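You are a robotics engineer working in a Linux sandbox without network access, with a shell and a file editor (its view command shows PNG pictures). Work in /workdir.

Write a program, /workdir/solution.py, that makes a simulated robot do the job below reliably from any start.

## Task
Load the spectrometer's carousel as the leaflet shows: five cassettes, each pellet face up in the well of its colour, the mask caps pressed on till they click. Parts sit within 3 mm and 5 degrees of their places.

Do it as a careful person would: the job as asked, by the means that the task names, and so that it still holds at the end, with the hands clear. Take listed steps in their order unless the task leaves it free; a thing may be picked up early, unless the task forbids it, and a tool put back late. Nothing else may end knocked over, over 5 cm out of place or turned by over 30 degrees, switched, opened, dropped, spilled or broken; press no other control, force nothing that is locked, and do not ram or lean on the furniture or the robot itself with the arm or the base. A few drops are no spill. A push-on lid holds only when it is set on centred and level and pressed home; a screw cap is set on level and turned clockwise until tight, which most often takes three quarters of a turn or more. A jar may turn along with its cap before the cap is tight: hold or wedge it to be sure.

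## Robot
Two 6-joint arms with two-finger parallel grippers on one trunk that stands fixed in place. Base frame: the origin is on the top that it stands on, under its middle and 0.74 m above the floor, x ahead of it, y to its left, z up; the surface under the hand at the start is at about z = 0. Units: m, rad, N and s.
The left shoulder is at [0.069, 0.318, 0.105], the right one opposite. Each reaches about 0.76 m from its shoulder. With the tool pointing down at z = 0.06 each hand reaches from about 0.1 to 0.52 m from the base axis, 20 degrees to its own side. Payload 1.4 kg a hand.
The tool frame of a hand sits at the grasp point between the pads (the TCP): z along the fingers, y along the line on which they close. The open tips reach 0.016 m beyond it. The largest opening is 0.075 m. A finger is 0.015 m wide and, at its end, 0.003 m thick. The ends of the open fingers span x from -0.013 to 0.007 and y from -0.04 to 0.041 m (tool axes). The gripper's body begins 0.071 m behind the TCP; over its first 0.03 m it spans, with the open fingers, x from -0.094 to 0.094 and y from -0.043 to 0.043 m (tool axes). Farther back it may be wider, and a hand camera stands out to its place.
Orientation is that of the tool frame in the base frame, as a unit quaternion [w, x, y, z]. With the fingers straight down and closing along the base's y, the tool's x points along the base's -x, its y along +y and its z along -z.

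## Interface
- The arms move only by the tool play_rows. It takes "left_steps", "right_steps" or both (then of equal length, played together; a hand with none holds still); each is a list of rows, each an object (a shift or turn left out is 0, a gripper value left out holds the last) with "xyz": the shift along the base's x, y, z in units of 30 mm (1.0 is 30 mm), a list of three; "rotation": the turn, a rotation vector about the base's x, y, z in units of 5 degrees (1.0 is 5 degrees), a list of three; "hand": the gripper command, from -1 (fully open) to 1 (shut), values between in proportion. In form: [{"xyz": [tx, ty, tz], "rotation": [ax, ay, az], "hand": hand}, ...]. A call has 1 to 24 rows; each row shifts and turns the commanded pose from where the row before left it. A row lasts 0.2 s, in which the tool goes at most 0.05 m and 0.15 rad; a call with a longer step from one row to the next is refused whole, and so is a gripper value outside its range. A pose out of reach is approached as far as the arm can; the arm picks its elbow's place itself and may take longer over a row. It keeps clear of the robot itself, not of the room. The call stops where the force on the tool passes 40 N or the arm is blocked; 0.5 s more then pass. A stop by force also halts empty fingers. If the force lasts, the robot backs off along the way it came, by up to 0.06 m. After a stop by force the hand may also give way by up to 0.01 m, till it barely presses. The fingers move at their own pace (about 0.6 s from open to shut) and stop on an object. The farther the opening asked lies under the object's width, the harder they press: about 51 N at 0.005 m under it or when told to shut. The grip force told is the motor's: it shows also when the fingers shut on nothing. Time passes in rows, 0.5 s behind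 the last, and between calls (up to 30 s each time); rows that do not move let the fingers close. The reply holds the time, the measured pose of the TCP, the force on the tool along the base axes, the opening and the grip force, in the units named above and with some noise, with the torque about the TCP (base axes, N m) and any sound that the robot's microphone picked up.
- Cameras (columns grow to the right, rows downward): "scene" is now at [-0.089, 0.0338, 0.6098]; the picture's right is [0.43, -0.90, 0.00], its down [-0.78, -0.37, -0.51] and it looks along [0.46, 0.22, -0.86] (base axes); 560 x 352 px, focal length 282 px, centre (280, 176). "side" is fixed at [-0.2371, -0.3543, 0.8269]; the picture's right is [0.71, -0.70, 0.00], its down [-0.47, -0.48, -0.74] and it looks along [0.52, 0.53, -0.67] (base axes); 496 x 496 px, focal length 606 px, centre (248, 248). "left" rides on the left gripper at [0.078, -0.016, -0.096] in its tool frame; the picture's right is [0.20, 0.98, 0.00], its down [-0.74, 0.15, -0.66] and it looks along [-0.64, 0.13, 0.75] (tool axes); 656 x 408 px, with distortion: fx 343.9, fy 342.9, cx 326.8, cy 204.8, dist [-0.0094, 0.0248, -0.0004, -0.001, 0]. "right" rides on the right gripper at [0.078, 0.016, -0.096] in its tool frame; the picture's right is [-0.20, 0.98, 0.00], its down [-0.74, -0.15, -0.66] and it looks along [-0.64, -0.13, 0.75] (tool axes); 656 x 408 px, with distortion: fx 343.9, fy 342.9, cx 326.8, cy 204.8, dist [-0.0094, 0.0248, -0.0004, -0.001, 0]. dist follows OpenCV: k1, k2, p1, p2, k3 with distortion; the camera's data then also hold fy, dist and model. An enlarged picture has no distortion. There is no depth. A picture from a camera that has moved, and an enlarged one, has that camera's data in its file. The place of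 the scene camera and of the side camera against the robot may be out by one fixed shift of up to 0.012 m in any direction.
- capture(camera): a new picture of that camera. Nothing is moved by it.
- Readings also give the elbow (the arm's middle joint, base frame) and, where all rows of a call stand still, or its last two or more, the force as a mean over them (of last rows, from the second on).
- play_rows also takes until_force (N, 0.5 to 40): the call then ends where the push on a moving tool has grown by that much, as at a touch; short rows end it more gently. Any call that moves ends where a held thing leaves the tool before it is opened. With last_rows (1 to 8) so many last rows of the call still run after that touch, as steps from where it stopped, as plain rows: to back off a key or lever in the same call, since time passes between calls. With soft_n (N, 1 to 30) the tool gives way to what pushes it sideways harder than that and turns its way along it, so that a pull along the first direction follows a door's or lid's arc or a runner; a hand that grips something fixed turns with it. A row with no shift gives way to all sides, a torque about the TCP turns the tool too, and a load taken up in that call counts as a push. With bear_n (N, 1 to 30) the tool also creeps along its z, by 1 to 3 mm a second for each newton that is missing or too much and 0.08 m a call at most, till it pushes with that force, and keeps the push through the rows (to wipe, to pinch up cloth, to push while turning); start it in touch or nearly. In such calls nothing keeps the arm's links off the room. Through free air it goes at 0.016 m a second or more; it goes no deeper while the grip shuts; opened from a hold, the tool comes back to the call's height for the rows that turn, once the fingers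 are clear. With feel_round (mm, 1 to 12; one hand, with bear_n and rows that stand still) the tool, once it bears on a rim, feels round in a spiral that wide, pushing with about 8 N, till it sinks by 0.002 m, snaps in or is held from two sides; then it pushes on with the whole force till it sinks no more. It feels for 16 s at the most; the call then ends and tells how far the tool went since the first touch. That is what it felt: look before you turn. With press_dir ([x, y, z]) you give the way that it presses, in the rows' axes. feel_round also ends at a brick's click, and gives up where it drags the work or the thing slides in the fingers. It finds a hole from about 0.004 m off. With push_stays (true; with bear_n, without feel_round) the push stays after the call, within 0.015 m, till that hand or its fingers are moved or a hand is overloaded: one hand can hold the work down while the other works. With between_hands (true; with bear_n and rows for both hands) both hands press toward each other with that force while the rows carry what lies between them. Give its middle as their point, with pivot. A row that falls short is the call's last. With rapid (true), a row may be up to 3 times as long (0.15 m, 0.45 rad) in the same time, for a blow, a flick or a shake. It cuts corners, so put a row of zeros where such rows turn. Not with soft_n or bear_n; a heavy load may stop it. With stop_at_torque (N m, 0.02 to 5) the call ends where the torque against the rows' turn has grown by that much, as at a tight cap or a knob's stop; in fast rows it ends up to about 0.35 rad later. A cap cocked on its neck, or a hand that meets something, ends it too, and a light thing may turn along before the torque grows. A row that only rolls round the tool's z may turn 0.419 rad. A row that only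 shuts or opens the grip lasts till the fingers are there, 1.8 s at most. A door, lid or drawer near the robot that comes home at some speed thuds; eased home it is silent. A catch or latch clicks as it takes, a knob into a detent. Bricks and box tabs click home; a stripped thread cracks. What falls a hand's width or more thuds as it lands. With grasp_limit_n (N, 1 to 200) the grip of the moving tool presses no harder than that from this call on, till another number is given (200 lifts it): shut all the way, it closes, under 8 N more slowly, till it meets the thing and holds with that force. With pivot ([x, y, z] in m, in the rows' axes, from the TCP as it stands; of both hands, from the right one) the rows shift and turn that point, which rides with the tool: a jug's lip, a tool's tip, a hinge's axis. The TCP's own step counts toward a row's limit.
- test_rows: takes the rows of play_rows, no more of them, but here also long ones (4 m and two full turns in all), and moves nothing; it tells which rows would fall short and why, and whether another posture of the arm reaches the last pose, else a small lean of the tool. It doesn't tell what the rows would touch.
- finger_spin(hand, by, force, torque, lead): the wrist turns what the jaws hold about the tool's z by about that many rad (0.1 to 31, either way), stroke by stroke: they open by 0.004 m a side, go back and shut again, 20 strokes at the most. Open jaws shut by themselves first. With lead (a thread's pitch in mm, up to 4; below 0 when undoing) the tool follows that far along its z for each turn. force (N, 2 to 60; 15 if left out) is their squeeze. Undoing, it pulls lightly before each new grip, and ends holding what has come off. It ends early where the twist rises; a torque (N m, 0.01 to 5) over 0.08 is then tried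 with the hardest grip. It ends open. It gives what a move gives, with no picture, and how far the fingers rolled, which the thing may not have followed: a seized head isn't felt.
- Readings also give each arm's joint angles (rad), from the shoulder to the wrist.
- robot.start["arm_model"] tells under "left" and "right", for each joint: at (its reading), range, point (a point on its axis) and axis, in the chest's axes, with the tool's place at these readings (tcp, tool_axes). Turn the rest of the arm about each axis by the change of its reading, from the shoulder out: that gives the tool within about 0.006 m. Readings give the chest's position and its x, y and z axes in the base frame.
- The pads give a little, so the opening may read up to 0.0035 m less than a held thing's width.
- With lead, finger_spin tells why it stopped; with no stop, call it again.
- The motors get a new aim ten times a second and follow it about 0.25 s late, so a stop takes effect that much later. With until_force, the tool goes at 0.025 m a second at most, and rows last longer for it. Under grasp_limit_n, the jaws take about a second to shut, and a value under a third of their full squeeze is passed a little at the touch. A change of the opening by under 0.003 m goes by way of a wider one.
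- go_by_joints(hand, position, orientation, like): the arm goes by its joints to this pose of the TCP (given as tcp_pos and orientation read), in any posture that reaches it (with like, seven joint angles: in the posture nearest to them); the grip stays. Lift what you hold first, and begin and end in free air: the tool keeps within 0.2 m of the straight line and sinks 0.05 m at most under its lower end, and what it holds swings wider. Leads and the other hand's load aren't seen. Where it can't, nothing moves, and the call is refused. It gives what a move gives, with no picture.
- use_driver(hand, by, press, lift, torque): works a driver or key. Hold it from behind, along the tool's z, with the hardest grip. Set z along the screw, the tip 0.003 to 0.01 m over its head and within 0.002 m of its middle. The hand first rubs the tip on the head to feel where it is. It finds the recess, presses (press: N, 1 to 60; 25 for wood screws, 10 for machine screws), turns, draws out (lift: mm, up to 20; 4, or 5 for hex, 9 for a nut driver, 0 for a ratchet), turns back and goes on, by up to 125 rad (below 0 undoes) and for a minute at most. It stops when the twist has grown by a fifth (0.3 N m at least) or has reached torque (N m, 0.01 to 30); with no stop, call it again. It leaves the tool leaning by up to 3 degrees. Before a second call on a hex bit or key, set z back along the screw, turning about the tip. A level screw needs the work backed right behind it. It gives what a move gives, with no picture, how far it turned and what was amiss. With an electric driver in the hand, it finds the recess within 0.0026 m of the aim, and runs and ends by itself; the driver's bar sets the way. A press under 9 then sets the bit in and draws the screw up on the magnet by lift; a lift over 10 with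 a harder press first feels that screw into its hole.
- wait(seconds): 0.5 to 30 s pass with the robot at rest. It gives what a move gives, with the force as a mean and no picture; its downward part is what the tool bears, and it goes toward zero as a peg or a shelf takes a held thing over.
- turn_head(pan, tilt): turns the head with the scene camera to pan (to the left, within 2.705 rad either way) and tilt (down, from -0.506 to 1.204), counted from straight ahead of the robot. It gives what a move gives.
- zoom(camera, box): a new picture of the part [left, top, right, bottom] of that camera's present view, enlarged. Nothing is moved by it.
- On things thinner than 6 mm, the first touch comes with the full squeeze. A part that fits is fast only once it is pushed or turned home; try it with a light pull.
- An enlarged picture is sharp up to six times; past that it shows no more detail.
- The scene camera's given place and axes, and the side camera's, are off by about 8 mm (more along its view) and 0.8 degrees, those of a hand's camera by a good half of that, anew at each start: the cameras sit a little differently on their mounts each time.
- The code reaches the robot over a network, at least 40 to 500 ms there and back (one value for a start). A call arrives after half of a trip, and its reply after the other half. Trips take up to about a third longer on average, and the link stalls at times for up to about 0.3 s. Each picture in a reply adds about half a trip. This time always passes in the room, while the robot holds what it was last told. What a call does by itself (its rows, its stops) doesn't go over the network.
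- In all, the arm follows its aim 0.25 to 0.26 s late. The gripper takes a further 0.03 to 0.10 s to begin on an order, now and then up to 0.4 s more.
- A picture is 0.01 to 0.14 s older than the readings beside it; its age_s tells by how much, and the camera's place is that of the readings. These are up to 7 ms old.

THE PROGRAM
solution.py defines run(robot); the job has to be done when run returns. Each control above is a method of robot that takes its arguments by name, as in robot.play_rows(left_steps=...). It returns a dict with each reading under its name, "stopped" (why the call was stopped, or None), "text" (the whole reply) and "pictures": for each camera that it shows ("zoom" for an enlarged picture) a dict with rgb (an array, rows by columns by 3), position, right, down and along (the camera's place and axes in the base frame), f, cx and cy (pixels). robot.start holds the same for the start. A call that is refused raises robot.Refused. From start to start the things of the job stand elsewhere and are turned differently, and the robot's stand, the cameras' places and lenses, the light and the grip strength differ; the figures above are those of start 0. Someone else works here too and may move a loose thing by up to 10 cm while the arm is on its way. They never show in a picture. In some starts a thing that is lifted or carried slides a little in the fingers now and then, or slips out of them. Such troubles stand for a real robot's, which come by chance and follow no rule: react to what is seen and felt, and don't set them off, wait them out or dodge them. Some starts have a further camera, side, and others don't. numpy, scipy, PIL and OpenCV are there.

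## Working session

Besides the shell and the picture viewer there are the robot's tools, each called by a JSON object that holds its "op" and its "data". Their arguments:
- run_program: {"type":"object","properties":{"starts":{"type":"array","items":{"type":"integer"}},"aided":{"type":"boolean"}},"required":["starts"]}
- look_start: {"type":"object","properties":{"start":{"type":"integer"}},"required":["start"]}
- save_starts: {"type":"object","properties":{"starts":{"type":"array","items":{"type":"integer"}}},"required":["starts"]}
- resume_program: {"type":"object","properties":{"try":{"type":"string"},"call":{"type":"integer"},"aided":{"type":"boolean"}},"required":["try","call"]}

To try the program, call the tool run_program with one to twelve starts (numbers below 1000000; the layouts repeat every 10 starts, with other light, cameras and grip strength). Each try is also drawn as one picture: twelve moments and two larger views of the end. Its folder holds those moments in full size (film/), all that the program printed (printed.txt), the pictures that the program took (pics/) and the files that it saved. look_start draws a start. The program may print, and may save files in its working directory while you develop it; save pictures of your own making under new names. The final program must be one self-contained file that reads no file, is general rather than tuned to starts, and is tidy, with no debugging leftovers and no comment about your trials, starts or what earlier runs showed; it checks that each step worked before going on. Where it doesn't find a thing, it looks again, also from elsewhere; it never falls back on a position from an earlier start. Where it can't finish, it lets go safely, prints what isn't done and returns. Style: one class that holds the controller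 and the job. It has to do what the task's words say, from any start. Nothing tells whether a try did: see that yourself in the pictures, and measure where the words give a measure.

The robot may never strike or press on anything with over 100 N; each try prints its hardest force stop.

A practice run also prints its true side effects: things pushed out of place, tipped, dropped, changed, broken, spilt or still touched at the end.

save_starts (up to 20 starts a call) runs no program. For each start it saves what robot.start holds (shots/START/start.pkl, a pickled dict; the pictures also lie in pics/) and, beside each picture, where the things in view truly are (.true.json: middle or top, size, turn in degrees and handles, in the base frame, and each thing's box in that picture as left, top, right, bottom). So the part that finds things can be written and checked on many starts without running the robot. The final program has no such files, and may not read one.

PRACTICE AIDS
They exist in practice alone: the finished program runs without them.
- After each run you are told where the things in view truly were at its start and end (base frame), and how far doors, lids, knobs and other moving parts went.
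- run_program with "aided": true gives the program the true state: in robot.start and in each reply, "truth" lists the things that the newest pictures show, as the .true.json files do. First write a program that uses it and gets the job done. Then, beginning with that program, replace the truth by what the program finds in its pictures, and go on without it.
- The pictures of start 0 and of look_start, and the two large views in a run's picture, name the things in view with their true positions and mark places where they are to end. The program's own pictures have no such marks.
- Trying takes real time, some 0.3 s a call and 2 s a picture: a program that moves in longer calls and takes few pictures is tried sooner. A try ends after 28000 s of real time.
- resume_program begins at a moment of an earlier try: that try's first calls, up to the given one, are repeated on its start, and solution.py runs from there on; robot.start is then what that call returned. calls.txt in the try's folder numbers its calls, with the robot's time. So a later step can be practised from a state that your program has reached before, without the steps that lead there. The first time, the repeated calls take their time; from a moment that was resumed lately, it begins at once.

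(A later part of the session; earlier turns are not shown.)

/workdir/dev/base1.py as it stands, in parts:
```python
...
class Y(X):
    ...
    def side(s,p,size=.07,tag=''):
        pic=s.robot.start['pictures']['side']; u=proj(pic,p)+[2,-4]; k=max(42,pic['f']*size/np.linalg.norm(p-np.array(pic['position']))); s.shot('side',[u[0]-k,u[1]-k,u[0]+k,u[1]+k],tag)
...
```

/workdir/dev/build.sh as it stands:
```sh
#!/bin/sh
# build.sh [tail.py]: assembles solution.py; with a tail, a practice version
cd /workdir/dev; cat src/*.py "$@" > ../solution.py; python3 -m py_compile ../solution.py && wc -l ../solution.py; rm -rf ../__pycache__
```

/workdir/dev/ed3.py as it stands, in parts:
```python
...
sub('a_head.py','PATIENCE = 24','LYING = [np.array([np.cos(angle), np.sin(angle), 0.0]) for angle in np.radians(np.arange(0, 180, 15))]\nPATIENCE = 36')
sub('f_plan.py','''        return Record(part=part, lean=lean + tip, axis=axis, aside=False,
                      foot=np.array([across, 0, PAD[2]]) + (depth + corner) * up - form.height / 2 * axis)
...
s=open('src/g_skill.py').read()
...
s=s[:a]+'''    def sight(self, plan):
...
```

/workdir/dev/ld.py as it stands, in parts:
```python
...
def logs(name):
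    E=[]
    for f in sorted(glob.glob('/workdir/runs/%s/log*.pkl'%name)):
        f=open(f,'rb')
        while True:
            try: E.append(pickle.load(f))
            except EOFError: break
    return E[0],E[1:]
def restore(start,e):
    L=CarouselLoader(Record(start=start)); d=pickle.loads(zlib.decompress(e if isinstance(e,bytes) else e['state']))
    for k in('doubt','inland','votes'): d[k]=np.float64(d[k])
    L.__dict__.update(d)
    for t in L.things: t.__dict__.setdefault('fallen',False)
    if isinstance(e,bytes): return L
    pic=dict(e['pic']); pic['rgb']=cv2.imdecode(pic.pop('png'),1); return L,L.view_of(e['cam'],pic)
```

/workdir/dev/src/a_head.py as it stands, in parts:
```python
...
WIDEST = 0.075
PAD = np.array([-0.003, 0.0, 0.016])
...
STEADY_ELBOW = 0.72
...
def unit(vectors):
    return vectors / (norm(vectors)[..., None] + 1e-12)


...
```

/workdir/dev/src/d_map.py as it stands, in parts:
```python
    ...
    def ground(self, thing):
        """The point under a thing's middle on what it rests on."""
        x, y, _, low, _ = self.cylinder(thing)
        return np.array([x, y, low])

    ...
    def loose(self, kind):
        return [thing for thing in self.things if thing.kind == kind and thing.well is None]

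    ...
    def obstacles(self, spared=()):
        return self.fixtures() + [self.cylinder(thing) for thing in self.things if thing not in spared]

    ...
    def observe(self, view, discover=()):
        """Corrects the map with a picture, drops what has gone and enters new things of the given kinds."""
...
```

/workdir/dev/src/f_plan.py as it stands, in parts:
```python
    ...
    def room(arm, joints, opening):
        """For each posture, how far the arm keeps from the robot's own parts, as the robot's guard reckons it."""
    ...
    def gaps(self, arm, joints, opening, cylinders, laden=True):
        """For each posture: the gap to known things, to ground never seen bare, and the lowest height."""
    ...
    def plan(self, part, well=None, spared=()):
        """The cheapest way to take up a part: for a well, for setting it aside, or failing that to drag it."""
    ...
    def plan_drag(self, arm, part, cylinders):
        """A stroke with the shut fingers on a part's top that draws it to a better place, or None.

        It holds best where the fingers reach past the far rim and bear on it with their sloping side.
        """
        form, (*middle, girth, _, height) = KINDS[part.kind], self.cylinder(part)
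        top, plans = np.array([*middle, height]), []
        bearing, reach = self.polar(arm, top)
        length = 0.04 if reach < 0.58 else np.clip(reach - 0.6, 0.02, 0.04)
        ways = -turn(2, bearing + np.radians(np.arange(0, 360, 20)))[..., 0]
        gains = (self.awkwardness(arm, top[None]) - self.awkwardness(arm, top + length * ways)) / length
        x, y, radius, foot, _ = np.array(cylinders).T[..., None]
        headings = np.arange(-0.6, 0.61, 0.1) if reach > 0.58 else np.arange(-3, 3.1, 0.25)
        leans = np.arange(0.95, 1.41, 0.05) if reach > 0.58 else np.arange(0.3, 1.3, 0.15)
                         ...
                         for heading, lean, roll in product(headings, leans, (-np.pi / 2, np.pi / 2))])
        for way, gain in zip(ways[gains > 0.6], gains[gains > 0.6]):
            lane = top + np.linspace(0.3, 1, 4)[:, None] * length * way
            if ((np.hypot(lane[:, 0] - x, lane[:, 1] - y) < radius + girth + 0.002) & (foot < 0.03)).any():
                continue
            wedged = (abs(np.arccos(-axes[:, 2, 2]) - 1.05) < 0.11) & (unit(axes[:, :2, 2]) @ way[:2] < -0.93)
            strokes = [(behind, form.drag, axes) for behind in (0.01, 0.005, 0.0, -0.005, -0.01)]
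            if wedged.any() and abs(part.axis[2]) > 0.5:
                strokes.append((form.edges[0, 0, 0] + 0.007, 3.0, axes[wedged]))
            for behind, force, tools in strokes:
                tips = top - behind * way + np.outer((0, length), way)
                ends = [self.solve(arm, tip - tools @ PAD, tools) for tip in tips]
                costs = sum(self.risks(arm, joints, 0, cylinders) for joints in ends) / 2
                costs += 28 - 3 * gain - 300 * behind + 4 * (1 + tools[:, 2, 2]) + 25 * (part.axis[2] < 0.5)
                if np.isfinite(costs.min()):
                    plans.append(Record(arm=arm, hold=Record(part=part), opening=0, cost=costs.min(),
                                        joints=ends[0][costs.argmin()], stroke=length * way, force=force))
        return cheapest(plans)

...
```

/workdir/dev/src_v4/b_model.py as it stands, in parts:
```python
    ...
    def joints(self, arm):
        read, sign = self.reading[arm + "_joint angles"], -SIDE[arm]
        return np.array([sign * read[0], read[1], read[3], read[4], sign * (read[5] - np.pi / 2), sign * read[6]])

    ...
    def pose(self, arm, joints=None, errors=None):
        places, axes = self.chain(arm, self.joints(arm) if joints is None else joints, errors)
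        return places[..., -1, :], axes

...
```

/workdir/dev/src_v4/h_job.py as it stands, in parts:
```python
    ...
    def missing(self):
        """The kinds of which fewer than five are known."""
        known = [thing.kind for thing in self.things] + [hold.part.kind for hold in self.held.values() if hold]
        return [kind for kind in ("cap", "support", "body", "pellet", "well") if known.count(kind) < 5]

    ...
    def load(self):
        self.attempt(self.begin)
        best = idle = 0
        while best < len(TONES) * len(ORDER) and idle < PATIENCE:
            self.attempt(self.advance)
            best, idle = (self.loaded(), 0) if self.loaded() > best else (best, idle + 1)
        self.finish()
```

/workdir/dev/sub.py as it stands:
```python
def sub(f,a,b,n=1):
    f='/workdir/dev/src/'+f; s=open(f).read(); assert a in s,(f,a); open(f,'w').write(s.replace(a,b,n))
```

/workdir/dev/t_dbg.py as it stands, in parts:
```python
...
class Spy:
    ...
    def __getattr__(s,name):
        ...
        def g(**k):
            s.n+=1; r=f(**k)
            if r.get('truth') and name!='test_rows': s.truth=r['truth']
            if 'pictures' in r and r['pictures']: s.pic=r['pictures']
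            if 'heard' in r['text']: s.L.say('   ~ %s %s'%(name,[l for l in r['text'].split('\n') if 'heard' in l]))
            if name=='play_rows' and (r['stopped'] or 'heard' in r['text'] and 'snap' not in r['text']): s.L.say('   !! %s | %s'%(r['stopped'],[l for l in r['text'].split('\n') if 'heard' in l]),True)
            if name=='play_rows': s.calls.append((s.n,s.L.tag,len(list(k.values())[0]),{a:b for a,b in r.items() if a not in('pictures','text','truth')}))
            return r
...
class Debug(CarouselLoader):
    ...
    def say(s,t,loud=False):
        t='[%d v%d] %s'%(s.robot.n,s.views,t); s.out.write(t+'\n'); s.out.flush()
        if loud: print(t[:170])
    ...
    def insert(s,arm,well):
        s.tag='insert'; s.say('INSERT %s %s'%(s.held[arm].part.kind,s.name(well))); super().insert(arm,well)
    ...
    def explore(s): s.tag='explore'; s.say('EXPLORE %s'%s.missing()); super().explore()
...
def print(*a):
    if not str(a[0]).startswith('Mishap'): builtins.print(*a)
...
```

```bash
cd /workdir/dev; export OMP_NUM_THREADS=1 OPENBLAS_NUM_THREADS=1; cat > y1.py <<'E'
from ld import *
start,E=logs('036_start46')
L,v=restore(start,E[19]); L.observe(v,L.missing())
print('now',np.degrees(L.joints('right')),np.degrees(L.joints('left')))
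def follow(arm,path,**k):
    print('follow',arm,len(path))
    kn,un,lo=L.gaps(arm,np.array(path),WIDEST,L.obstacles()); rm=L.room(arm,np.array(path),WIDEST)
    for i,q in enumerate(path): print(i+1,np.degrees(q).round(),(L.pose(arm,q)[0]*1e3).round(),'known %.0f unknown %.0f low %.0f room %.0f'%(kn[i]*1e3,un[i]*1e3,lo[i]*1e3,rm[i]*1e3))
    if arm=='right': raise SystemExit
L.follow=follow; L.hindrance=lambda *a:None; L.grip=lambda *a:None
L2,v2=restore(start,E[20]); print('after',np.degrees(L2.joints('right')),L2.pose('right')[0])
L.explore()
E
python3 y1.py; python3 tv.py 036_start46 20 21 22
```

```text
now [75.9 40.2 47.3 85.2 10.  50. ] [ 57.3 -35.6 119.3  81.1  -0.   -0.1]
after [-39.3 -20.6 119.   78.7  -3.9 -78.9] [ 0.2 -0.4  0.1]
follow right 12
1 [76. 38. 47. 85. 10. 50.] [165. 106. 137.] known 47 unknown 199 low 118 room 101
2 [75. 31. 53. 85.  9. 46.] [166.  81. 158.] known 45 unknown 190 low 139 room 91
3 [74. 24. 60. 84.  8. 41.] [166.  50. 175.] known 44 unknown 175 low 156 room 87
4 [72. 17. 67. 84.  7. 36.] [164.  18. 187.] known 46 unknown 173 low 168 room 92
5 [71. 10. 75. 84.  6. 31.] [161. -15. 196.] known 52 unknown 164 low 177 room 105
6 [70.  2. 82. 83.  5. 26.] [156. -48. 201.] known 59 unknown 171 low 182 room 117
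7 [68. -5. 89. 83.  4. 21.] [150. -82. 201.] known 51 unknown 167 low 183 room 101
8 [ 67. -12.  96.  83.   3.  16.] [ 143. -115.  197.] known 42 unknown 182 low 179 room 84
9 [ 66. -20. 104.  82.   2.  11.] [ 135. -148.  188.] known 32 unknown 160 low 170 room 64
10 [ 64. -28. 111.  82.   1.   5.] [ 127. -178.  175.] known 22 unknown 126 low 156 room 44
11 [ 63. -33. 117.  81.   0.   2.] [ 121. -197.  163.] known 15 unknown 102 low 145 room 30
12 [ 63. -36. 119.  81.   0.   0.] [ 118. -206.  157.] known 11 unknown 89 low 139 room 23
```

View /tmp/a.png

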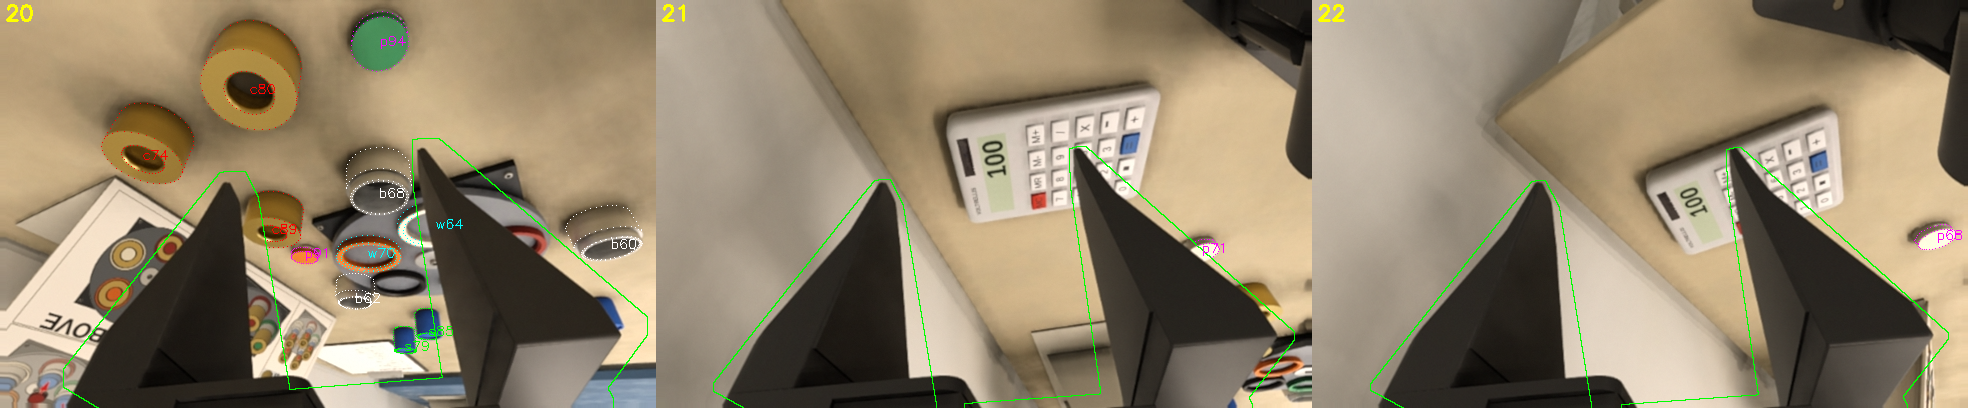

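```bash
cd /workdir/dev; export OMP_NUM_THREADS=1 OPENBLAS_NUM_THREADS=1; sed -i 's/^L.explore()/print(L.shunned); L.travel(*L.shunned[-1],WIDEST)/' y1.py; python3 y1.py; cat ../runs/036_start46/printed.txt | head -5; ls ../runs/036_start46/pics | head -50 | tr '\n' ' '
```

```text
now [75.9 40.2 47.3 85.2 10.  50. ] [ 57.3 -35.6 119.3  81.1  -0.   -0.1]
after [-39.3 -20.6 119.   78.7  -3.9 -78.9] [ 0.2 -0.4  0.1]
[('left', array([ 1. , -0.4,  2.1,  1.5,  0. ,  1.4])), ('right', array([-0.8, -0.3,  2. ,  1.4, -0. , -0.8]))]
follow right 21
1 [76. 37. 51. 85. 10. 48.] [163.  95. 132.] known 46 unknown 192 low 112 room 92
2 [76. 29. 58. 85.  9. 43.] [155.  68. 153.] known 39 unknown 197 low 133 room 77
3 [76. 22. 65. 84.  8. 38.] [148.  39. 170.] known 36 unknown 196 low 150 room 72
4 [76. 14. 72. 84.  7. 33.] [140.   8. 183.] known 39 unknown 190 low 163 room 78
5 [76.  7. 79. 84.  6. 28.] [132. -25. 192.] known 48 unknown 195 low 173 room 96
6 [76. -1. 86. 83.  5. 23.] [124. -59. 196.] known 46 unknown 202 low 177 room 92
7 [72. -6. 91. 83.  4. 18.] [133. -84. 195.] known 47 unknown 186 low 176 room 94
8 [65. -6. 93. 83.  3. 14.] [ 161. -102.  191.] known 43 unknown 157 low 172 room 86
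9 [57. -7. 95. 82.  3. 10.] [ 186. -123.  188.] known 39 unknown 142 low 169 room 79
10 [49. -8. 96. 82.  3.  6.] [ 208. -148.  184.] known 36 unknown 123 low 165 room 72
11 [41. -9. 98. 82.  2.  1.] [ 225. -175.  181.] known 33 unknown 127 low 161 room 66
12 [ 32. -10. 100.  81.   2.  -3.] [ 238. -205.  177.] known 31 unknown 133 low 157 room 61
13 [ 24. -11. 102.  81.   1.  -8.] [ 246. -237.  173.] known 29 unknown 139 low 153 room 57
14 [ 15. -12. 104.  81.   1. -12.] [ 249. -269.  168.] known 28 unknown 117 low 149 room 55
15 [  6. -13. 106.  81.   0. -17.] [ 247. -302.  163.] known 27 unknown 88 low 145 room 54
16 [ -3. -13. 108.  80.   0. -22.] [ 239. -333.  158.] known 28 unknown 65 low 140 room 55
17 [-13. -14. 110.  80.  -0. -27.] [ 226. -362.  153.] known 29 unknown 46 low 135 room 57
18 [-23. -15. 112.  80.  -1. -32.] [ 208. -389.  147.] known 31 unknown 21 low 130 room 61
19 [-33. -17. 114.  79.  -1. -38.] [ 185. -412.  140.] known 33 unknown 20 low 124 room 66
20 [-40. -17. 116.  79.  -2. -41.] [ 168. -424.  136.] known 35 unknown 19 low 120 room 70
21 [-43. -18. 117.  79.  -2. -43.] [ 159. -429.  134.] known 36 unknown 18 low 117 room 72
[65 v20]    !! stopped in row 21 (right hand): the force on the tool passed its limit at 40 N (the readings are from after the stop); the commanded pose is now the measur
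000_left.json 000_left.png 000_right.json 000_right.png 000_scene.json 000_scene.png 000_side.json 000_side.png 014_zoom.json 014_zoom.png 017_zoom.json 017_zoom.png 019_zoom.json 019_zoom.png 022_zoom.json 022_zoom.png 024_zoom.json 024_zoom.png 027_zoom.json 027_zoom.png 030_zoom.json 030_zoom.png 032_zoom.json 032_zoom.png 035_zoom.json 035_zoom.png 038_zoom.json 038_zoom.png 040_zoom.json 040_zoom.png 045_left.json 045_left.png 049_left.json 049_left.png 053_left.json 053_left.png 057_left.json 057_left.png 061_left.json 061_left.png 069_right.json 069_right.png 073_right.json 073_right.png 076_right.json 076_right.png 080_right.json 080_right.png 088_right.json 088_right.png 
```

```bash
cd /workdir/runs; grep -c "!!.*passed its limit" */trace.txt | grep -v ":0"; grep -h "fell short" -B3 036_*/trace.txt | grep -v lookouts | cut -c1-170
```

```text
014_start18/trace.txt:4
026_start13/trace.txt:1
036_start46/trace.txt:1
[155 v34]   look right seen 1 new [] lost [] missing []
[155 v34]   sight [-0.1  0.   0. ] q 0.90 truth[-42. 202.  16.] tilt 0
[156 v34]   settle [-1.3 -1.1 -1.1] -> [-1.3 -1.1 -1.1] in 0
[159 v34] RECOVER RuntimeError: the right arm stopped: it fell short
--
[463 v79]   look left seen 2 new [] lost [] missing []
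[463 v79]   sight [ 0.1 -0.8  0. ] q 0.53 truth[117. 352.   6.] tilt 0
[467 v79] RECOVER RuntimeError: the left arm stopped: it fell short
--
[160 v35]   look right seen 1 new [] lost [] missing []
[160 v35]   sight [-0.1  0.   0. ] q 0.91 truth[-42. 202.  16.] tilt 0
[161 v35]   settle [ 0.7 -0.2 -2.3] -> [ 0.7 -0.2 -2.3] in 0
[166 v35] RECOVER RuntimeError: the right arm stopped: it fell short
--
[398 v59]   sight [-0.1  0.   0. ] q 0.96 truth[ 89. -54.   6.] tilt 0
[400 v59]   settle [-0.1 -0.8 -2.9] -> [-0.1  1.2 -0.6] in 1
[404 v59]   settle [ 0.  -1.  -3.2] -> [-0.6 -0.1 -0.1] in 3
[408 v59] RECOVER RuntimeError: the left arm stopped: it fell short
```

```bash
cd /workdir/runs; grep -B4 -A3 "!!.*passed its limit" 026_start13/trace.txt | cut -c1-200; cd ../dev; n=$(grep "!!.*passed its limit" ../runs/026_start13/trace.txt | sed 's/^\[\([0-9]*\).*/\1/'); python3 - <<E
import pickle
C=pickle.load(open('/workdir/runs/026_start13/calls.pkl','rb'))
for c in C:
    if abs(c[0]-$n)<3: print(c[:3],{k:v for k,v in c[3].items() if 'joint' in k or 'force' in k or 'tcp' in k or 'torque' in k})
E
```

```text
[420 v104]   look left seen 0 new [] lost [] missing ['support']
[423 v105]   look left seen 0 new [] lost [] missing ['support']
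[426 v106]   look left seen 1 new [] lost [] missing ['support']
[426 v106]   sight [-1.8  0.7  0. ] q 0.79 
[427 v106]    !! stopped in row 12 (left hand): the force on the tool passed its limit at 42 N (the readings are from after the stop); the commanded pose is now the measured one | []
[429 v106] RECOVER RuntimeError: the left arm stopped: stopped in row 12 (left hand): the force on the tool passed its limit at 42 N (the readings are from after the stop); the commanded pose is now t
[429 v106] RECOVER RuntimeError: no hand can get at a body
[429 v106] EXPLORE ['support', 'body']
(425, 'drag', 23) {'left_tcp_pos': [0.6716, 0.4831, 0.1807], 'left_ft_force': [-2.1, 0.2, 1.1], 'left_torque': [-0.17, -0.08, -0.25], 'left_finger_force': 37.6, 'left_joint angles': [-0.054, 0.88, 0.0, 1.068, -0.108, 2.393, -1.178], 'right_tcp_pos': [0.1157, -0.4099, 0.1627], 'right_ft_force': [0.9, -1.3, -0.1], 'right_torque': [0.0, 0.02, 0.02], 'right_finger_force': 0.0, 'right_joint angles': [-1.098, -0.623, 0.0, 2.084, 1.417, 1.573, -0.003], "left joints allow a turn about the tool's z of": [0.873, -3.142]}
(427, 'drag', 22) {'left_tcp_pos': [0.6898, 0.5112, 0.2093], 'left_ft_force': [4.3, -0.1, 3.3], 'left_torque': [-0.13, 0.14, -0.02], 'left_finger_force': 0.1, 'left_joint angles': [-0.098, 0.974, 0.0, 0.876, -0.154, 2.37, -1.243], 'right_tcp_pos': [0.1158, -0.4098, 0.1627], 'right_ft_force': [0.4, -0.9, 0.0], 'right_torque': [0.02, 0.03, 0.02], 'right_finger_force': 0.0, 'right_joint angles': [-1.096, -0.623, 0.0, 2.084, 1.417, 1.573, -0.003], "left joints allow a turn about the tool's z of": [0.698, -3.316]}
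```

```bash
cd /workdir/dev; cat > /tmp/ed.py <<'E'
import sys; sys.path.insert(0,'/workdir/dev')
from sub import sub
sub('f_plan.py','''        It holds best where the fingers reach past the far rim and bear on it with their sloping side.
''','''        It holds best where the fingers reach past the far rim and bear on it with their sloping side.
        A part that rolls goes half as far as the fingers, so they begin well beyond it.
''')
sub('f_plan.py','''                strokes.append((form.edges[0, 0, 0] + 0.007, 3.0, axes[wedged]))
''','''                strokes.append((form.edges[0, 0, 0] + 0.007, 3.0, axes[wedged]))
            if abs(part.axis[2]) < 0.5 and abs(part.axis @ way) < 0.7:
                flat = (-axes[:, 2, 2] < np.cos(0.9)) & (unit(axes[:, :2, 2]) @ way[:2] < -0.8)
                strokes = [(length / 2 + spare, 1.0, axes[flat]) for spare in (0.01, 0.005) if flat.any()]
''')
sub('../t_dbg.py','''            if name=='play_rows': s.calls''','''            if name=='play_rows' and r['stopped'] and 'limit' in r['stopped']: s.L.say('   ?? '+repr(r['text']))
            if name=='play_rows': s.calls''')
E
python3 /tmp/ed.py && ./build.sh t_dbg.py; export OMP_NUM_THREADS=1 OPENBLAS_NUM_THREADS=1; cat > y2.py <<'E'
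from ld import *
start,E=logs('036_start64')
for i in (55,57,62,69):
    L,v=restore(start,E[i]); L.observe(v)
    t=L.loose('support')[0]; L.least_elbow=STEADY_ELBOW
    t0=time.time(); p=L.plan(t); pl,ax=L.pose(p.arm,p.joints)
    print(L.ground(t)*1e3,t.axis,p.cost,p.stroke is not None and (p.stroke*1e3,(pl+ax@PAD-L.ground(t))*1e3,np.arccos(-ax[2,2]),p.force),time.time()-t0)
E
python3 y2.py
```

```text
1927 ../solution.py
[676.6 520.4  -0. ] [-0. -1. -0.] 42.6779219379608 (array([-37.4, -14.2,  -0. ]), array([28.1, 10.6, 38.9]), np.float64(0.9499996175338841), 1.0) 0.7892482280731201
[681.3 521.1  -0. ] [-0. -1. -0.] 42.67902765156682 (array([-37.4, -14.1,  -0. ]), array([28.1, 10.6, 38.9]), np.float64(0.9499996053290783), 1.0) 0.8220274448394775
[662.3 517.6  -0. ] [ 0. -1. -0.] 43.48806353753369 (array([-32.3, -12.4,  -0. ]), array([25.5,  9.8, 38.9]), np.float64(0.9499995933498495), 1.0) 0.9918696880340576
[658.5 516.2  -0. ] [ 0.1 -1.  -0. ] 43.99119103792508 (array([-29.1, -11.2,  -0. ]), array([23.9,  9.2, 38.9]), np.float64(0.9499995786037883), 1.0) 0.98146653175354
```

```bash
cd /workdir/dev; sed -i 's/                strokes = \[(length \/ 2 + spare/                strokes += [(length \/ 2 + spare/' src/f_plan.py; ./build.sh t_dbg.py; export OMP_NUM_THREADS=1 OPENBLAS_NUM_THREADS=1; python3 y2.py
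```

```text
1927 ../solution.py
[676.6 520.4  -0. ] [-0. -1. -0.] 42.6779219379608 (array([-37.4, -14.2,  -0. ]), array([28.1, 10.6, 38.9]), np.float64(0.9499996175338841), 1.0) 2.423306465148926
[681.3 521.1  -0. ] [-0. -1. -0.] 42.67902765156682 (array([-37.4, -14.1,  -0. ]), array([28.1, 10.6, 38.9]), np.float64(0.9499996053290783), 1.0) 2.451205015182495
[662.3 517.6  -0. ] [ 0. -1. -0.] 43.48806353753369 (array([-32.3, -12.4,  -0. ]), array([25.5,  9.8, 38.9]), np.float64(0.9499995933498495), 1.0) 2.6026413440704346
[658.5 516.2  -0. ] [ 0.1 -1.  -0. ] 43.99119103792508 (array([-29.1, -11.2,  -0. ]), array([23.9,  9.2, 38.9]), np.float64(0.9499995786037883), 1.0) 2.528794050216675
```

{"op": "run_program", "data": {"starts": [46,64,61,62,66,70,73,75,77,78], "aided": true}}

```text
start 46: the program ran to its end; ended at 1441 s after 810 calls; force stops 0; side effects: none; picture: runs/037_start46/film.png
truly, at the start (base frame, m): cassette body middle [0.273, 0.176, 0.016], turned -175.0 degrees; pellet support middle [0.442, 0.566, 0.02], turned -66.0 degrees; red ore pellet middle [0.074, 0.163, 0.006], turned 74.0 degrees; cassette body middle [0.28, 0.402, 0.016], turned 62.0 degrees; pellet support middle [0.575, 0.374, 0.02], turned 90.0 degrees; white ore pellet middle [0.242, -0.14, 0.006], turned -152.0 degrees; cassette body middle [0.442, 0.401, 0.016], turned -156.0 degrees; pellet support middle [0.674, 0.576, 0.02], turned 82.0 degrees; orange ore pellet middle [0.434, 0.145, 0.006], turned -119.0 degrees; cassette body middle [0.634, 0.678, 0.016], turned -78.0 degrees; pellet support middle [0.675, 0.379, 0.02], turned -158.0 degrees; black ore pellet middle [0.117, 0.352, 0.006], turned 141.0 degrees; cassette body middle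 [0.499, 0.228, 0.016], turned -15.0 degrees; pellet support middle [0.629, 0.491, 0.02], turned 38.0 degrees; green ore pellet middle [0.166, 0.136, 0.006], turned -70.0 degrees; mask cap middle [-0.035, -0.105, 0.015], turned 86.0 degrees
truly, at the end (base frame, m): cassette body middle [0.396, 0.334, 0.038], turned 150.0 degrees; pellet support middle [0.433, 0.261, 0.046], turned -107.0 degrees; red ore pellet middle [0.316, 0.322, 0.068], turned 149.0 degrees; cassette body middle [0.433, 0.262, 0.038], turned 72.0 degrees; pellet support middle [0.396, 0.334, 0.046], turned 88.0 degrees; white ore pellet middle [0.302, 0.24, 0.068], turned -99.0 degrees; cassette body middle [0.375, 0.202, 0.038], turned 153.0 degrees; pellet support middle [0.302, 0.24, 0.046], turned 35.0 degrees; orange ore pellet middle [0.375, 0.202, 0.068], turned -93.0 degrees; cassette body middle [0.301, 0.24, 0.038], turned -155.0 degrees; pellet support middle [0.315, 0.321, 0.046], turned -171.0 degrees; black ore pellet middle [0.434, 0.262, 0.068], turned 156.0 degrees; cassette body middle [0.315, 0.321, 0.038], turned 19.0 degrees; pellet support middle [0.375, 0.202, 0.046], turned 4.0 degrees; green ore pellet middle [0.396, 0.333, 0.068], turned -40.0 degrees; mask cap middle [0.301, 0.24, 0.062], turned 108.0 degrees
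[810 v124] END stacks [4, 4, 4, 4, 4] real 1947 sim 1441

start 64: the program ran to its end; ended at 1420 s after 774 calls; force stops 0; side effects: none; picture: runs/037_start64/film.png
truly, at the start (base frame, m): cassette body middle [0.487, 0.138, 0.016], turned 78.0 degrees; pellet support middle [0.51, 0.416, 0.02], turned 150.0 degrees; red ore pellet middle [0.069, -0.05, 0.006], turned 84.0 degrees; cassette body middle [0.41, 0.365, 0.016], turned -16.0 degrees; pellet support middle [0.673, 0.582, 0.02], turned 164.0 degrees; white ore pellet middle [0.199, 0.202, 0.006], turned -130.0 degrees; cassette body middle [0.212, 0.292, 0.016], turned 48.0 degrees; pellet support middle [0.674, 0.412, 0.02], turned -19.0 degrees; orange ore pellet middle [0.369, -0.151, 0.006], turned -176.0 degrees; cassette body middle [0.743, 0.47, 0.016], turned 125.0 degrees; pellet support middle [0.424, 0.515, 0.02], turned 150.0 degrees; black ore pellet middle [-0.117, -0.034, 0.006], turned 142.0 degrees; cassette body middle [0.406, 0.008, 0.016], turned 118.0 degrees; pellet support middle [0.515, 0.247, 0.02], turned -28.0 degrees; green ore pellet middle [0.065, 0.113, 0.006], turned 155.0 degrees; mask cap middle [0.179, -0.216, 0.015], turned -4.0 degrees
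truly, at the end (base frame, m): cassette body middle [0.302, 0.17, 0.038], turned 91.0 degrees; pellet support middle [0.395, 0.264, 0.046], turned 130.0 degrees; red ore pellet middle [0.314, 0.251, 0.068], turned -98.0 degrees; cassette body middle [0.374, 0.132, 0.038], turned -53.0 degrees; pellet support middle [0.314, 0.251, 0.046], turned 129.0 degrees; white ore pellet middle [0.302, 0.17, 0.068], turned -152.0 degrees; cassette body middle [0.433, 0.19, 0.038], turned 3.0 degrees; pellet support middle [0.302, 0.17, 0.046], turned -67.0 degrees; orange ore pellet middle [0.375, 0.133, 0.068], turned -150.0 degrees; cassette body middle [0.314, 0.251, 0.038], turned 127.0 degrees; pellet support middle [0.433, 0.19, 0.046], turned 102.0 degrees; black ore pellet middle [0.433, 0.19, 0.068], turned -150.0 degrees; cassette body middle [0.395, 0.264, 0.038], turned 153.0 degrees; pellet support middle [0.375, 0.133, 0.046], turned -49.0 degrees; green ore pellet middle [0.395, 0.264, 0.068], turned -149.0 degrees; mask cap middle [0.395, 0.264, 0.062], turned 38.0 degrees
[774 v94] END stacks [4, 4, 4, 4, 4] real 1811 sim 1420

start 61: the program ran to its end; ended at 1602 s after 865 calls; force stops 0; side effects: none; picture: runs/037_start61/film.png
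truly, at the start (base frame, m): cassette body middle [0.451, 0.387, 0.016], turned -122.0 degrees; pellet support middle [0.513, 0.569, 0.02], turned 114.0 degrees; red ore pellet middle [0.134, -0.252, 0.006], turned -136.0 degrees; cassette body middle [0.82, 0.413, 0.016], turned 171.0 degrees; pellet support middle [0.612, 0.2, 0.02], turned 144.0 degrees; white ore pellet middle [0.106, -0.053, 0.006], turned 104.0 degrees; cassette body middle [0.652, 0.47, 0.016], turned -3.0 degrees; pellet support middle [0.788, 0.568, 0.02], turned -37.0 degrees; orange ore pellet middle [0.237, 0.076, 0.006], turned 21.0 degrees; cassette body middle [0.608, 0.398, 0.016], turned 137.0 degrees; pellet support middle [0.591, 0.275, 0.02], turned -29.0 degrees; black ore pellet middle [0.318, 0.093, 0.006], turned 32.0 degrees; cassette body middle [0.504, 0.316, 0.016], turned 171.0 degrees; pellet support middle [0.709, 0.351, 0.02], turned 109.0 degrees; green ore pellet middle [0.337, -0.19, 0.006], turned 119.0 degrees; mask cap middle [0.301, 0.243, 0.015], turned -34.0 degrees
truly, at the end (base frame, m): cassette body middle [0.504, 0.19, 0.038], turned -149.0 degrees; pellet support middle [0.504, 0.19, 0.046], turned 69.0 degrees; red ore pellet middle [0.384, 0.25, 0.068], turned -1.0 degrees; cassette body middle [0.385, 0.251, 0.038], turned 170.0 degrees; pellet support middle [0.467, 0.264, 0.046], turned 149.0 degrees; white ore pellet middle [0.372, 0.169, 0.068], turned 163.0 degrees; cassette body middle [0.372, 0.17, 0.038], turned -53.0 degrees; pellet support middle [0.384, 0.25, 0.046], turned 94.0 degrees; orange ore pellet middle [0.446, 0.132, 0.068], turned 50.0 degrees; cassette body middle [0.466, 0.264, 0.038], turned 132.0 degrees; pellet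 support middle [0.446, 0.132, 0.046], turned -50.0 degrees; black ore pellet middle [0.504, 0.189, 0.068], turned 56.0 degrees; cassette body middle [0.445, 0.132, 0.038], turned 95.0 degrees; pellet support middle [0.372, 0.169, 0.046], turned 81.0 degrees; green ore pellet middle [0.467, 0.263, 0.068], turned 174.0 degrees; mask cap middle [0.445, 0.132, 0.062], turned -4.0 degrees
[865 v113] END stacks [4, 4, 4, 4, 4] real 2122 sim 1602

start 62: the program ran to its end; ended at 1559 s after 883 calls; force stops 0; side effects: none; picture: runs/037_start62/film.png
truly, at the start (base frame, m): cassette body middle [0.491, 0.39, 0.016], turned 141.0 degrees; pellet support middle [0.673, 0.416, 0.02], turned -112.0 degrees; red ore pellet middle [0.04, 0.082, 0.006], turned -123.0 degrees; cassette body middle [0.586, 0.338, 0.016], turned 1.0 degrees; pellet support middle [0.822, 0.387, 0.02], turned -79.0 degrees; white ore pellet middle [0.206, 0.106, 0.006], turned 102.0 degrees; cassette body middle [0.629, 0.494, 0.016], turned -2.0 degrees; pellet support middle [0.733, 0.472, 0.02], turned -177.0 degrees; orange ore pellet middle [0.316, -0.218, 0.006], turned 108.0 degrees; cassette body middle [0.691, 0.564, 0.016], turned -112.0 degrees; pellet support middle [0.713, 0.303, 0.02], turned -52.0 degrees; black ore pellet middle [0.298, -0.096, 0.006], turned 139.0 degrees; cassette body middle [0.327, 0.395, 0.016], turned -43.0 degrees; pellet support middle [0.58, 0.156, 0.02], turned -56.0 degrees; green ore pellet middle [0.347, 0.118, 0.006], turned -7.0 degrees; mask cap middle [0.29, 0.261, 0.015], turned 153.0 degrees
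truly, at the end (base frame, m): cassette body middle [0.446, 0.133, 0.038], turned 97.0 degrees; pellet support middle [0.446, 0.133, 0.046], turned -155.0 degrees; red ore pellet middle [0.386, 0.252, 0.068], turned 2.0 degrees; cassette body middle [0.467, 0.264, 0.038], turned -8.0 degrees; pellet support middle [0.386, 0.252, 0.046], turned 23.0 degrees; white ore pellet middle [0.374, 0.171, 0.068], turned 130.0 degrees; cassette body middle [0.373, 0.17, 0.038], turned -43.0 degrees; pellet support middle [0.374, 0.171, 0.046], turned 137.0 degrees; orange ore pellet middle [0.447, 0.133, 0.068], turned 148.0 degrees; cassette body middle [0.386, 0.251, 0.038], turned -143.0 degrees; pellet support middle [0.468, 0.264, 0.046], turned -68.0 degrees; black ore pellet middle [0.505, 0.191, 0.068], turned -177.0 degrees; cassette body middle [0.505, 0.191, 0.038], turned -76.0 degrees; pellet support middle [0.505, 0.191, 0.046], turned -45.0 degrees; green ore pellet middle [0.468, 0.264, 0.068], turned -50.0 degrees; mask cap middle [0.446, 0.133, 0.062], turned 149.0 degrees
[883 v107] END stacks [4, 4, 4, 4, 4] real 2089 sim 1558

start 66: the program ran to its end; ended at 1421 s after 821 calls; force stops 0; side effects: none; picture: runs/037_start66/film.png
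truly, at the start (base frame, m): cassette body middle [0.273, 0.176, 0.016], turned -175.0 degrees; pellet support middle [0.442, 0.566, 0.02], turned -66.0 degrees; red ore pellet middle [0.074, 0.163, 0.006], turned 74.0 degrees; cassette body middle [0.28, 0.402, 0.016], turned 62.0 degrees; pellet support middle [0.575, 0.374, 0.02], turned 90.0 degrees; white ore pellet middle [0.242, -0.14, 0.006], turned -152.0 degrees; cassette body middle [0.442, 0.401, 0.016], turned -156.0 degrees; pellet support middle [0.674, 0.576, 0.02], turned 82.0 degrees; orange ore pellet middle [0.434, 0.145, 0.006], turned -119.0 degrees; cassette body middle [0.634, 0.678, 0.016], turned -78.0 degrees; pellet support middle [0.675, 0.379, 0.02], turned -158.0 degrees; black ore pellet middle [0.117, 0.352, 0.006], turned 141.0 degrees; cassette body middle [0.499, 0.228, 0.016], turned -15.0 degrees; pellet support middle [0.629, 0.491, 0.02], turned 38.0 degrees; green ore pellet middle [0.166, 0.136, 0.006], turned -70.0 degrees; mask cap middle [-0.035, -0.105, 0.015], turned 86.0 degrees
truly, at the end (base frame, m): cassette body middle [0.396, 0.334, 0.038], turned 148.0 degrees; pellet support middle [0.433, 0.261, 0.046], turned -106.0 degrees; red ore pellet middle [0.315, 0.321, 0.068], turned 149.0 degrees; cassette body middle [0.433, 0.261, 0.038], turned 73.0 degrees; pellet support middle [0.396, 0.334, 0.046], turned 87.0 degrees; white ore pellet middle [0.301, 0.241, 0.068], turned -98.0 degrees; cassette body middle [0.375, 0.203, 0.038], turned 152.0 degrees; pellet support middle [0.301, 0.241, 0.046], turned 35.0 degrees; orange ore pellet middle [0.374, 0.203, 0.068], turned -93.0 degrees; cassette body middle [0.301, 0.241, 0.038], turned -154.0 degrees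; pellet support middle [0.315, 0.321, 0.046], turned -170.0 degrees; black ore pellet middle [0.433, 0.261, 0.068], turned 146.0 degrees; cassette body middle [0.315, 0.321, 0.038], turned 9.0 degrees; pellet support middle [0.374, 0.203, 0.046], turned -7.0 degrees; green ore pellet middle [0.396, 0.333, 0.068], turned -40.0 degrees; mask cap middle [0.315, 0.321, 0.062], turned 133.0 degrees
[734 v109]    !! stopped in row 9 (right hand): the held thing left the tool; the commanded pose is now the measured one | []
[821 v119] END stacks [4, 4, 4, 4, 4] real 1888 sim 1421

start 70: the program ran to its end; ended at 1102 s after 548 calls; force stops 0; side effects: none; picture: runs/037_start70/film.png
truly, at the start (base frame, m): cassette body middle [0.195, 0.449, 0.016], turned 84.0 degrees; pellet support middle [0.309, 0.548, 0.02], turned -110.0 degrees; red ore pellet middle [0.114, 0.092, 0.006], turned -127.0 degrees; cassette body middle [0.311, 0.653, 0.016], turned -99.0 degrees; pellet support middle [0.454, 0.652, 0.02], turned -24.0 degrees; white ore pellet middle [0.342, -0.016, 0.006], turned -166.0 degrees; cassette body middle [0.219, 0.687, 0.016], turned -163.0 degrees; pellet support middle [0.114, 0.51, 0.02], turned 167.0 degrees; orange ore pellet middle [0.449, 0.301, 0.006], turned -168.0 degrees; cassette body middle [0.304, 0.471, 0.016], turned -119.0 degrees; pellet support middle [0.433, 0.72, 0.02], turned 152.0 degrees; black ore pellet middle [0.242, 0.046, 0.006], turned 112.0 degrees; cassette body middle [0.399, 0.473, 0.016], turned 77.0 degrees; pellet support middle [0.281, 0.769, 0.02], turned 156.0 degrees; green ore pellet middle [0.314, 0.178, 0.006], turned 65.0 degrees; mask cap middle [0.145, 0.175, 0.015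], turned 150.0 degrees
truly, at the end (base frame, m): cassette body middle [0.372, 0.26, 0.038], turned 6.0 degrees; pellet support middle [0.372, 0.341, 0.046], turned -152.0 degrees; red ore pellet middle [0.245, 0.3, 0.068], turned -43.0 degrees; cassette body middle [0.245, 0.3, 0.038], turned -143.0 degrees; pellet support middle [0.293, 0.367, 0.046], turned -40.0 degrees; white ore pellet middle [0.294, 0.234, 0.068], turned -135.0 degrees; cassette body middle [0.293, 0.367, 0.038], turned 143.0 degrees; pellet support middle [0.371, 0.26, 0.046], turned 77.0 degrees; orange ore pellet middle [0.371, 0.26, 0.068], turned -177.0 degrees; cassette body middle [0.371, 0.342, 0.038], turned -170.0 degrees; pellet support middle [0.245, 0.3, 0.046], turned 128.0 degrees; black ore pellet middle [0.371, 0.341, 0.068], turned -177.0 degrees; cassette body middle [0.293, 0.234, 0.038], turned 18.0 degrees; green ore pellet middle [0.293, 0.367, 0.068], turned 158.0 degrees; mask cap middle [0.372, 0.26, 0.062], turned 174.0 degrees; mask cap middle [0.245, 0.3, 0.062], turned -47.0 degrees
[548 v77] END stacks [4, 4, 4, 4, 4] real 1419 sim 1102

start 73: the program ran to its end; ended at 1060 s after 571 calls; force stops 0; side effects: none; picture: runs/037_start73/film.png
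truly, at the start (base frame, m): cassette body middle [0.194, 0.365, 0.016], turned -26.0 degrees; pellet support middle [0.441, 0.525, 0.02], turned -146.0 degrees; red ore pellet middle [0.422, -0.185, 0.006], turned 162.0 degrees; cassette body middle [0.448, 0.783, 0.016], turned -156.0 degrees; pellet support middle [0.161, 0.725, 0.02], turned 68.0 degrees; white ore pellet middle [0.218, -0.112, 0.006], turned 110.0 degrees; cassette body middle [0.135, 0.606, 0.016], turned 175.0 degrees; pellet support middle [0.223, 0.591, 0.02], turned 104.0 degrees; orange ore pellet middle [0.259, 0.141, 0.006], turned 3.0 degrees; cassette body middle [0.417, 0.676, 0.016], turned -33.0 degrees; pellet support middle [0.455, 0.345, 0.02], turned -125.0 degrees; black ore pellet middle [0.282, 0.038, 0.006], turned 122.0 degrees; cassette body middle [0.304, 0.731, 0.016], turned 36.0 degrees; pellet support middle [0.265, 0.518, 0.02], turned 138.0 degrees; green ore pellet middle [0.416, -0.116, 0.006], turned -11.0 degrees; mask cap middle [0.133, -0.086, 0.015], turned -51.0 degrees
truly, at the end (base frame, m): cassette body middle [0.372, 0.341, 0.038], turned 3.0 degrees; pellet support middle [0.293, 0.366, 0.046], turned -172.0 degrees; red ore pellet middle [0.244, 0.3, 0.068], turned -115.0 degrees; cassette body middle [0.244, 0.3, 0.038], turned -178.0 degrees; pellet support middle [0.244, 0.3, 0.046], turned 7.0 degrees; white ore pellet middle [0.293, 0.234, 0.068], turned 152.0 degrees; cassette body middle [0.371, 0.259, 0.038], turned 90.0 degrees; pellet support middle [0.371, 0.341, 0.046], turned 49.0 degrees; orange ore pellet middle [0.371, 0.258, 0.068], turned 25.0 degrees; cassette body middle [0.293, 0.234, 0.038], turned -97.0 degrees; pellet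 support middle [0.293, 0.234, 0.046], turned -149.0 degrees; black ore pellet middle [0.371, 0.341, 0.068], turned 179.0 degrees; cassette body middle [0.293, 0.367, 0.038], turned -9.0 degrees; pellet support middle [0.371, 0.258, 0.046], turned 82.0 degrees; green ore pellet middle [0.293, 0.366, 0.068], turned 55.0 degrees; mask cap middle [0.372, 0.341, 0.062], turned 28.0 degrees
[571 v84] END stacks [4, 4, 4, 4, 4] real 1475 sim 1060

start 75: the program ran to its end; ended at 1500 s after 734 calls; force stops 0; side effects: none; picture: runs/037_start75/film.png
truly, at the start (base frame, m): cassette body middle [0.28, -0.021, 0.016], turned -41.0 degrees; pellet support middle [0.261, 0.077, 0.02], turned -42.0 degrees; red ore pellet middle [0.503, -0.113, 0.006], turned -25.0 degrees; cassette body middle [0.04, -0.109, 0.016], turned 48.0 degrees; pellet support middle [0.156, 0.025, 0.02], turned -171.0 degrees; white ore pellet middle [0.53, -0.179, 0.006], turned 70.0 degrees; cassette body middle [0.182, -0.217, 0.016], turned -176.0 degrees; pellet support middle [0.101, -0.068, 0.02], turned -6.0 degrees; orange ore pellet middle [0.754, -0.403, 0.006], turned 28.0 degrees; cassette body middle [-0.042, 0.202, 0.016], turned -137.0 degrees; pellet support middle [0.19, 0.096, 0.02], turned -86.0 degrees; black ore pellet middle [0.566, -0.515, 0.006], turned 117.0 degrees; cassette body middle [0.401, 0.018, 0.016], turned -13.0 degrees; pellet support middle [0.277, 0.194, 0.02], turned -131.0 degrees; green ore pellet middle [0.602, -0.23, 0.006], turned 12.0 degrees; mask cap middle [0.634, -0.311, 0.015], turned 24.0 degrees
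truly, at the end (base frame, m): cassette body middle [0.396, -0.193, 0.038], turned -125.0 degrees; pellet support middle [0.302, -0.099, 0.046], turned -65.0 degrees; red ore pellet middle [0.316, -0.18, 0.068], turned -21.0 degrees; cassette body middle [0.375, -0.061, 0.038], turned 21.0 degrees; pellet support middle [0.376, -0.061, 0.046], turned 155.0 degrees; white ore pellet middle [0.397, -0.193, 0.068], turned 73.0 degrees; cassette body middle [0.433, -0.12, 0.038], turned -143.0 degrees; pellet support middle [0.433, -0.119, 0.046], turned -60.0 degrees; orange ore pellet middle [0.433, -0.119, 0.068], turned 60.0 degrees; cassette body middle [0.315, -0.18, 0.038], turned -93.0 degrees; pellet support middle [0.397, -0.193, 0.046], turned -140.0 degrees; black ore pellet middle [0.376, -0.061, 0.068], turned 179.0 degrees; cassette body middle [0.302, -0.1, 0.038], turned -26.0 degrees; pellet support middle [0.316, -0.18, 0.046], turned -168.0 degrees; green ore pellet middle [0.302, -0.099, 0.068], turned 43.0 degrees; mask cap middle [0.302, -0.1, 0.062], turned 65.0 degrees
[734 v95] END stacks [4, 4, 4, 4, 4] real 1874 sim 1500

start 77: the program ran to its end; ended at 1242 s after 637 calls; force stops 0; side effects: none; picture: runs/037_start77/film.png
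truly, at the start (base frame, m): cassette body middle [0.606, 0.481, 0.016], turned 118.0 degrees; pellet support middle [0.448, 0.366, 0.02], turned -158.0 degrees; red ore pellet middle [0.132, -0.046, 0.006], turned -164.0 degrees; cassette body middle [0.231, 0.319, 0.016], turned -90.0 degrees; pellet support middle [0.561, 0.395, 0.02], turned 1.0 degrees; white ore pellet middle [0.328, 0.016, 0.006], turned -135.0 degrees; cassette body middle [0.77, 0.451, 0.016], turned 2.0 degrees; pellet support middle [0.719, 0.526, 0.02], turned -74.0 degrees; orange ore pellet middle [0.016, 0.149, 0.006], turned 92.0 degrees; cassette body middle [0.343, 0.43, 0.016], turned 108.0 degrees; pellet support middle [0.572, 0.297, 0.02], turned -118.0 degrees; black ore pellet middle [0.222, -0.153, 0.006], turned -81.0 degrees; cassette body middle [0.662, 0.31, 0.016], turned -43.0 degrees; pellet support middle [0.513, 0.445, 0.02], turned 57.0 degrees; green ore pellet middle [-0.121, 0.007, 0.006], turned -11.0 degrees; mask cap middle [0.226, 0.115, 0.015], turned 123.0 degrees
truly, at the end (base frame, m): cassette body middle [0.395, 0.263, 0.038], turned 104.0 degrees; pellet support middle [0.434, 0.191, 0.046], turned 178.0 degrees; red ore pellet middle [0.314, 0.25, 0.068], turned -96.0 degrees; cassette body middle [0.433, 0.191, 0.038], turned -145.0 degrees; pellet support middle [0.395, 0.263, 0.046], turned -16.0 degrees; white ore pellet middle [0.301, 0.169, 0.068], turned -107.0 degrees; cassette body middle [0.314, 0.25, 0.038], turned -30.0 degrees; pellet support middle [0.314, 0.25, 0.046], turned -105.0 degrees; orange ore pellet middle [0.374, 0.132, 0.068], turned -140.0 degrees; cassette body middle [0.375, 0.132, 0.038], turned 54.0 degrees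; pellet support middle [0.301, 0.169, 0.046], turned -146.0 degrees; black ore pellet middle [0.433, 0.19, 0.068], turned -26.0 degrees; cassette body middle [0.301, 0.169, 0.038], turned -72.0 degrees; pellet support middle [0.374, 0.132, 0.046], turned 21.0 degrees; green ore pellet middle [0.396, 0.263, 0.068], turned 74.0 degrees; mask cap middle [0.395, 0.263, 0.062], turned 135.0 degrees
[637 v84] END stacks [4, 4, 4, 4, 4] real 1643 sim 1242

start 78: the program ran to its end; ended at 1289 s after 732 calls; force stops 0; side effects: none; picture: runs/037_start78/film.png
truly, at the start (base frame, m): cassette body middle [0.641, 0.25, 0.016], turned -101.0 degrees; pellet support middle [0.63, 0.521, 0.02], turned -52.0 degrees; red ore pellet middle [0.309, -0.166, 0.006], turned 40.0 degrees; cassette body middle [0.316, 0.47, 0.016], turned 99.0 degrees; pellet support middle [0.414, 0.33, 0.02], turned -101.0 degrees; white ore pellet middle [0.554, 0.163, 0.006], turned 5.0 degrees; cassette body middle [0.44, 0.466, 0.016], turned -106.0 degrees; pellet support middle [0.631, 0.419, 0.02], turned 160.0 degrees; orange ore pellet middle [0.157, 0.138, 0.006], turned -121.0 degrees; cassette body middle [0.499, 0.392, 0.016], turned -58.0 degrees; pellet support middle [0.517, 0.226, 0.02], turned 103.0 degrees; black ore pellet middle [0.262, -0.22, 0.006], turned -10.0 degrees; cassette body middle [0.758, 0.478, 0.016], turned 167.0 degrees; pellet support middle [0.234, 0.33, 0.02], turned -135.0 degrees; green ore pellet middle [0.089, -0.054, 0.006], turned -47.0 degrees; mask cap middle [0.242, 0.085, 0.015], turned 85.0 degrees
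truly, at the end (base frame, m): cassette body middle [0.301, 0.17, 0.038], turned -178.0 degrees; pellet support middle [0.314, 0.251, 0.046], turned -86.0 degrees; red ore pellet middle [0.315, 0.251, 0.068], turned 91.0 degrees; cassette body middle [0.433, 0.19, 0.038], turned 47.0 degrees; pellet support middle [0.374, 0.132, 0.046], turned -176.0 degrees; white ore pellet middle [0.302, 0.169, 0.068], turned -74.0 degrees; cassette body middle [0.395, 0.264, 0.038], turned -107.0 degrees; pellet support middle [0.302, 0.17, 0.046], turned 116.0 degrees; orange ore pellet middle [0.374, 0.133, 0.068], turned -106.0 degrees; cassette body middle [0.375, 0.132, 0.038], turned -100.0 degrees; pellet support middle [0.396, 0.265, 0.046], turned 105.0 degrees; black ore pellet middle [0.433, 0.189, 0.068], turned 42.0 degrees; cassette body middle [0.315, 0.251, 0.038], turned 121.0 degrees; pellet support middle [0.433, 0.19, 0.046], turned 166.0 degrees; green ore pellet middle [0.396, 0.265, 0.068], turned 34.0 degrees; mask cap middle [0.375, 0.132, 0.062], turned 128.0 degrees
[133 v26]    !! stopped in row 10 (left hand): the held thing left the tool; the commanded pose is now the measured one | ['heard: thud']
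[732 v104] END stacks [4, 4, 4, 4, 4] real 1730 sim 1289
```

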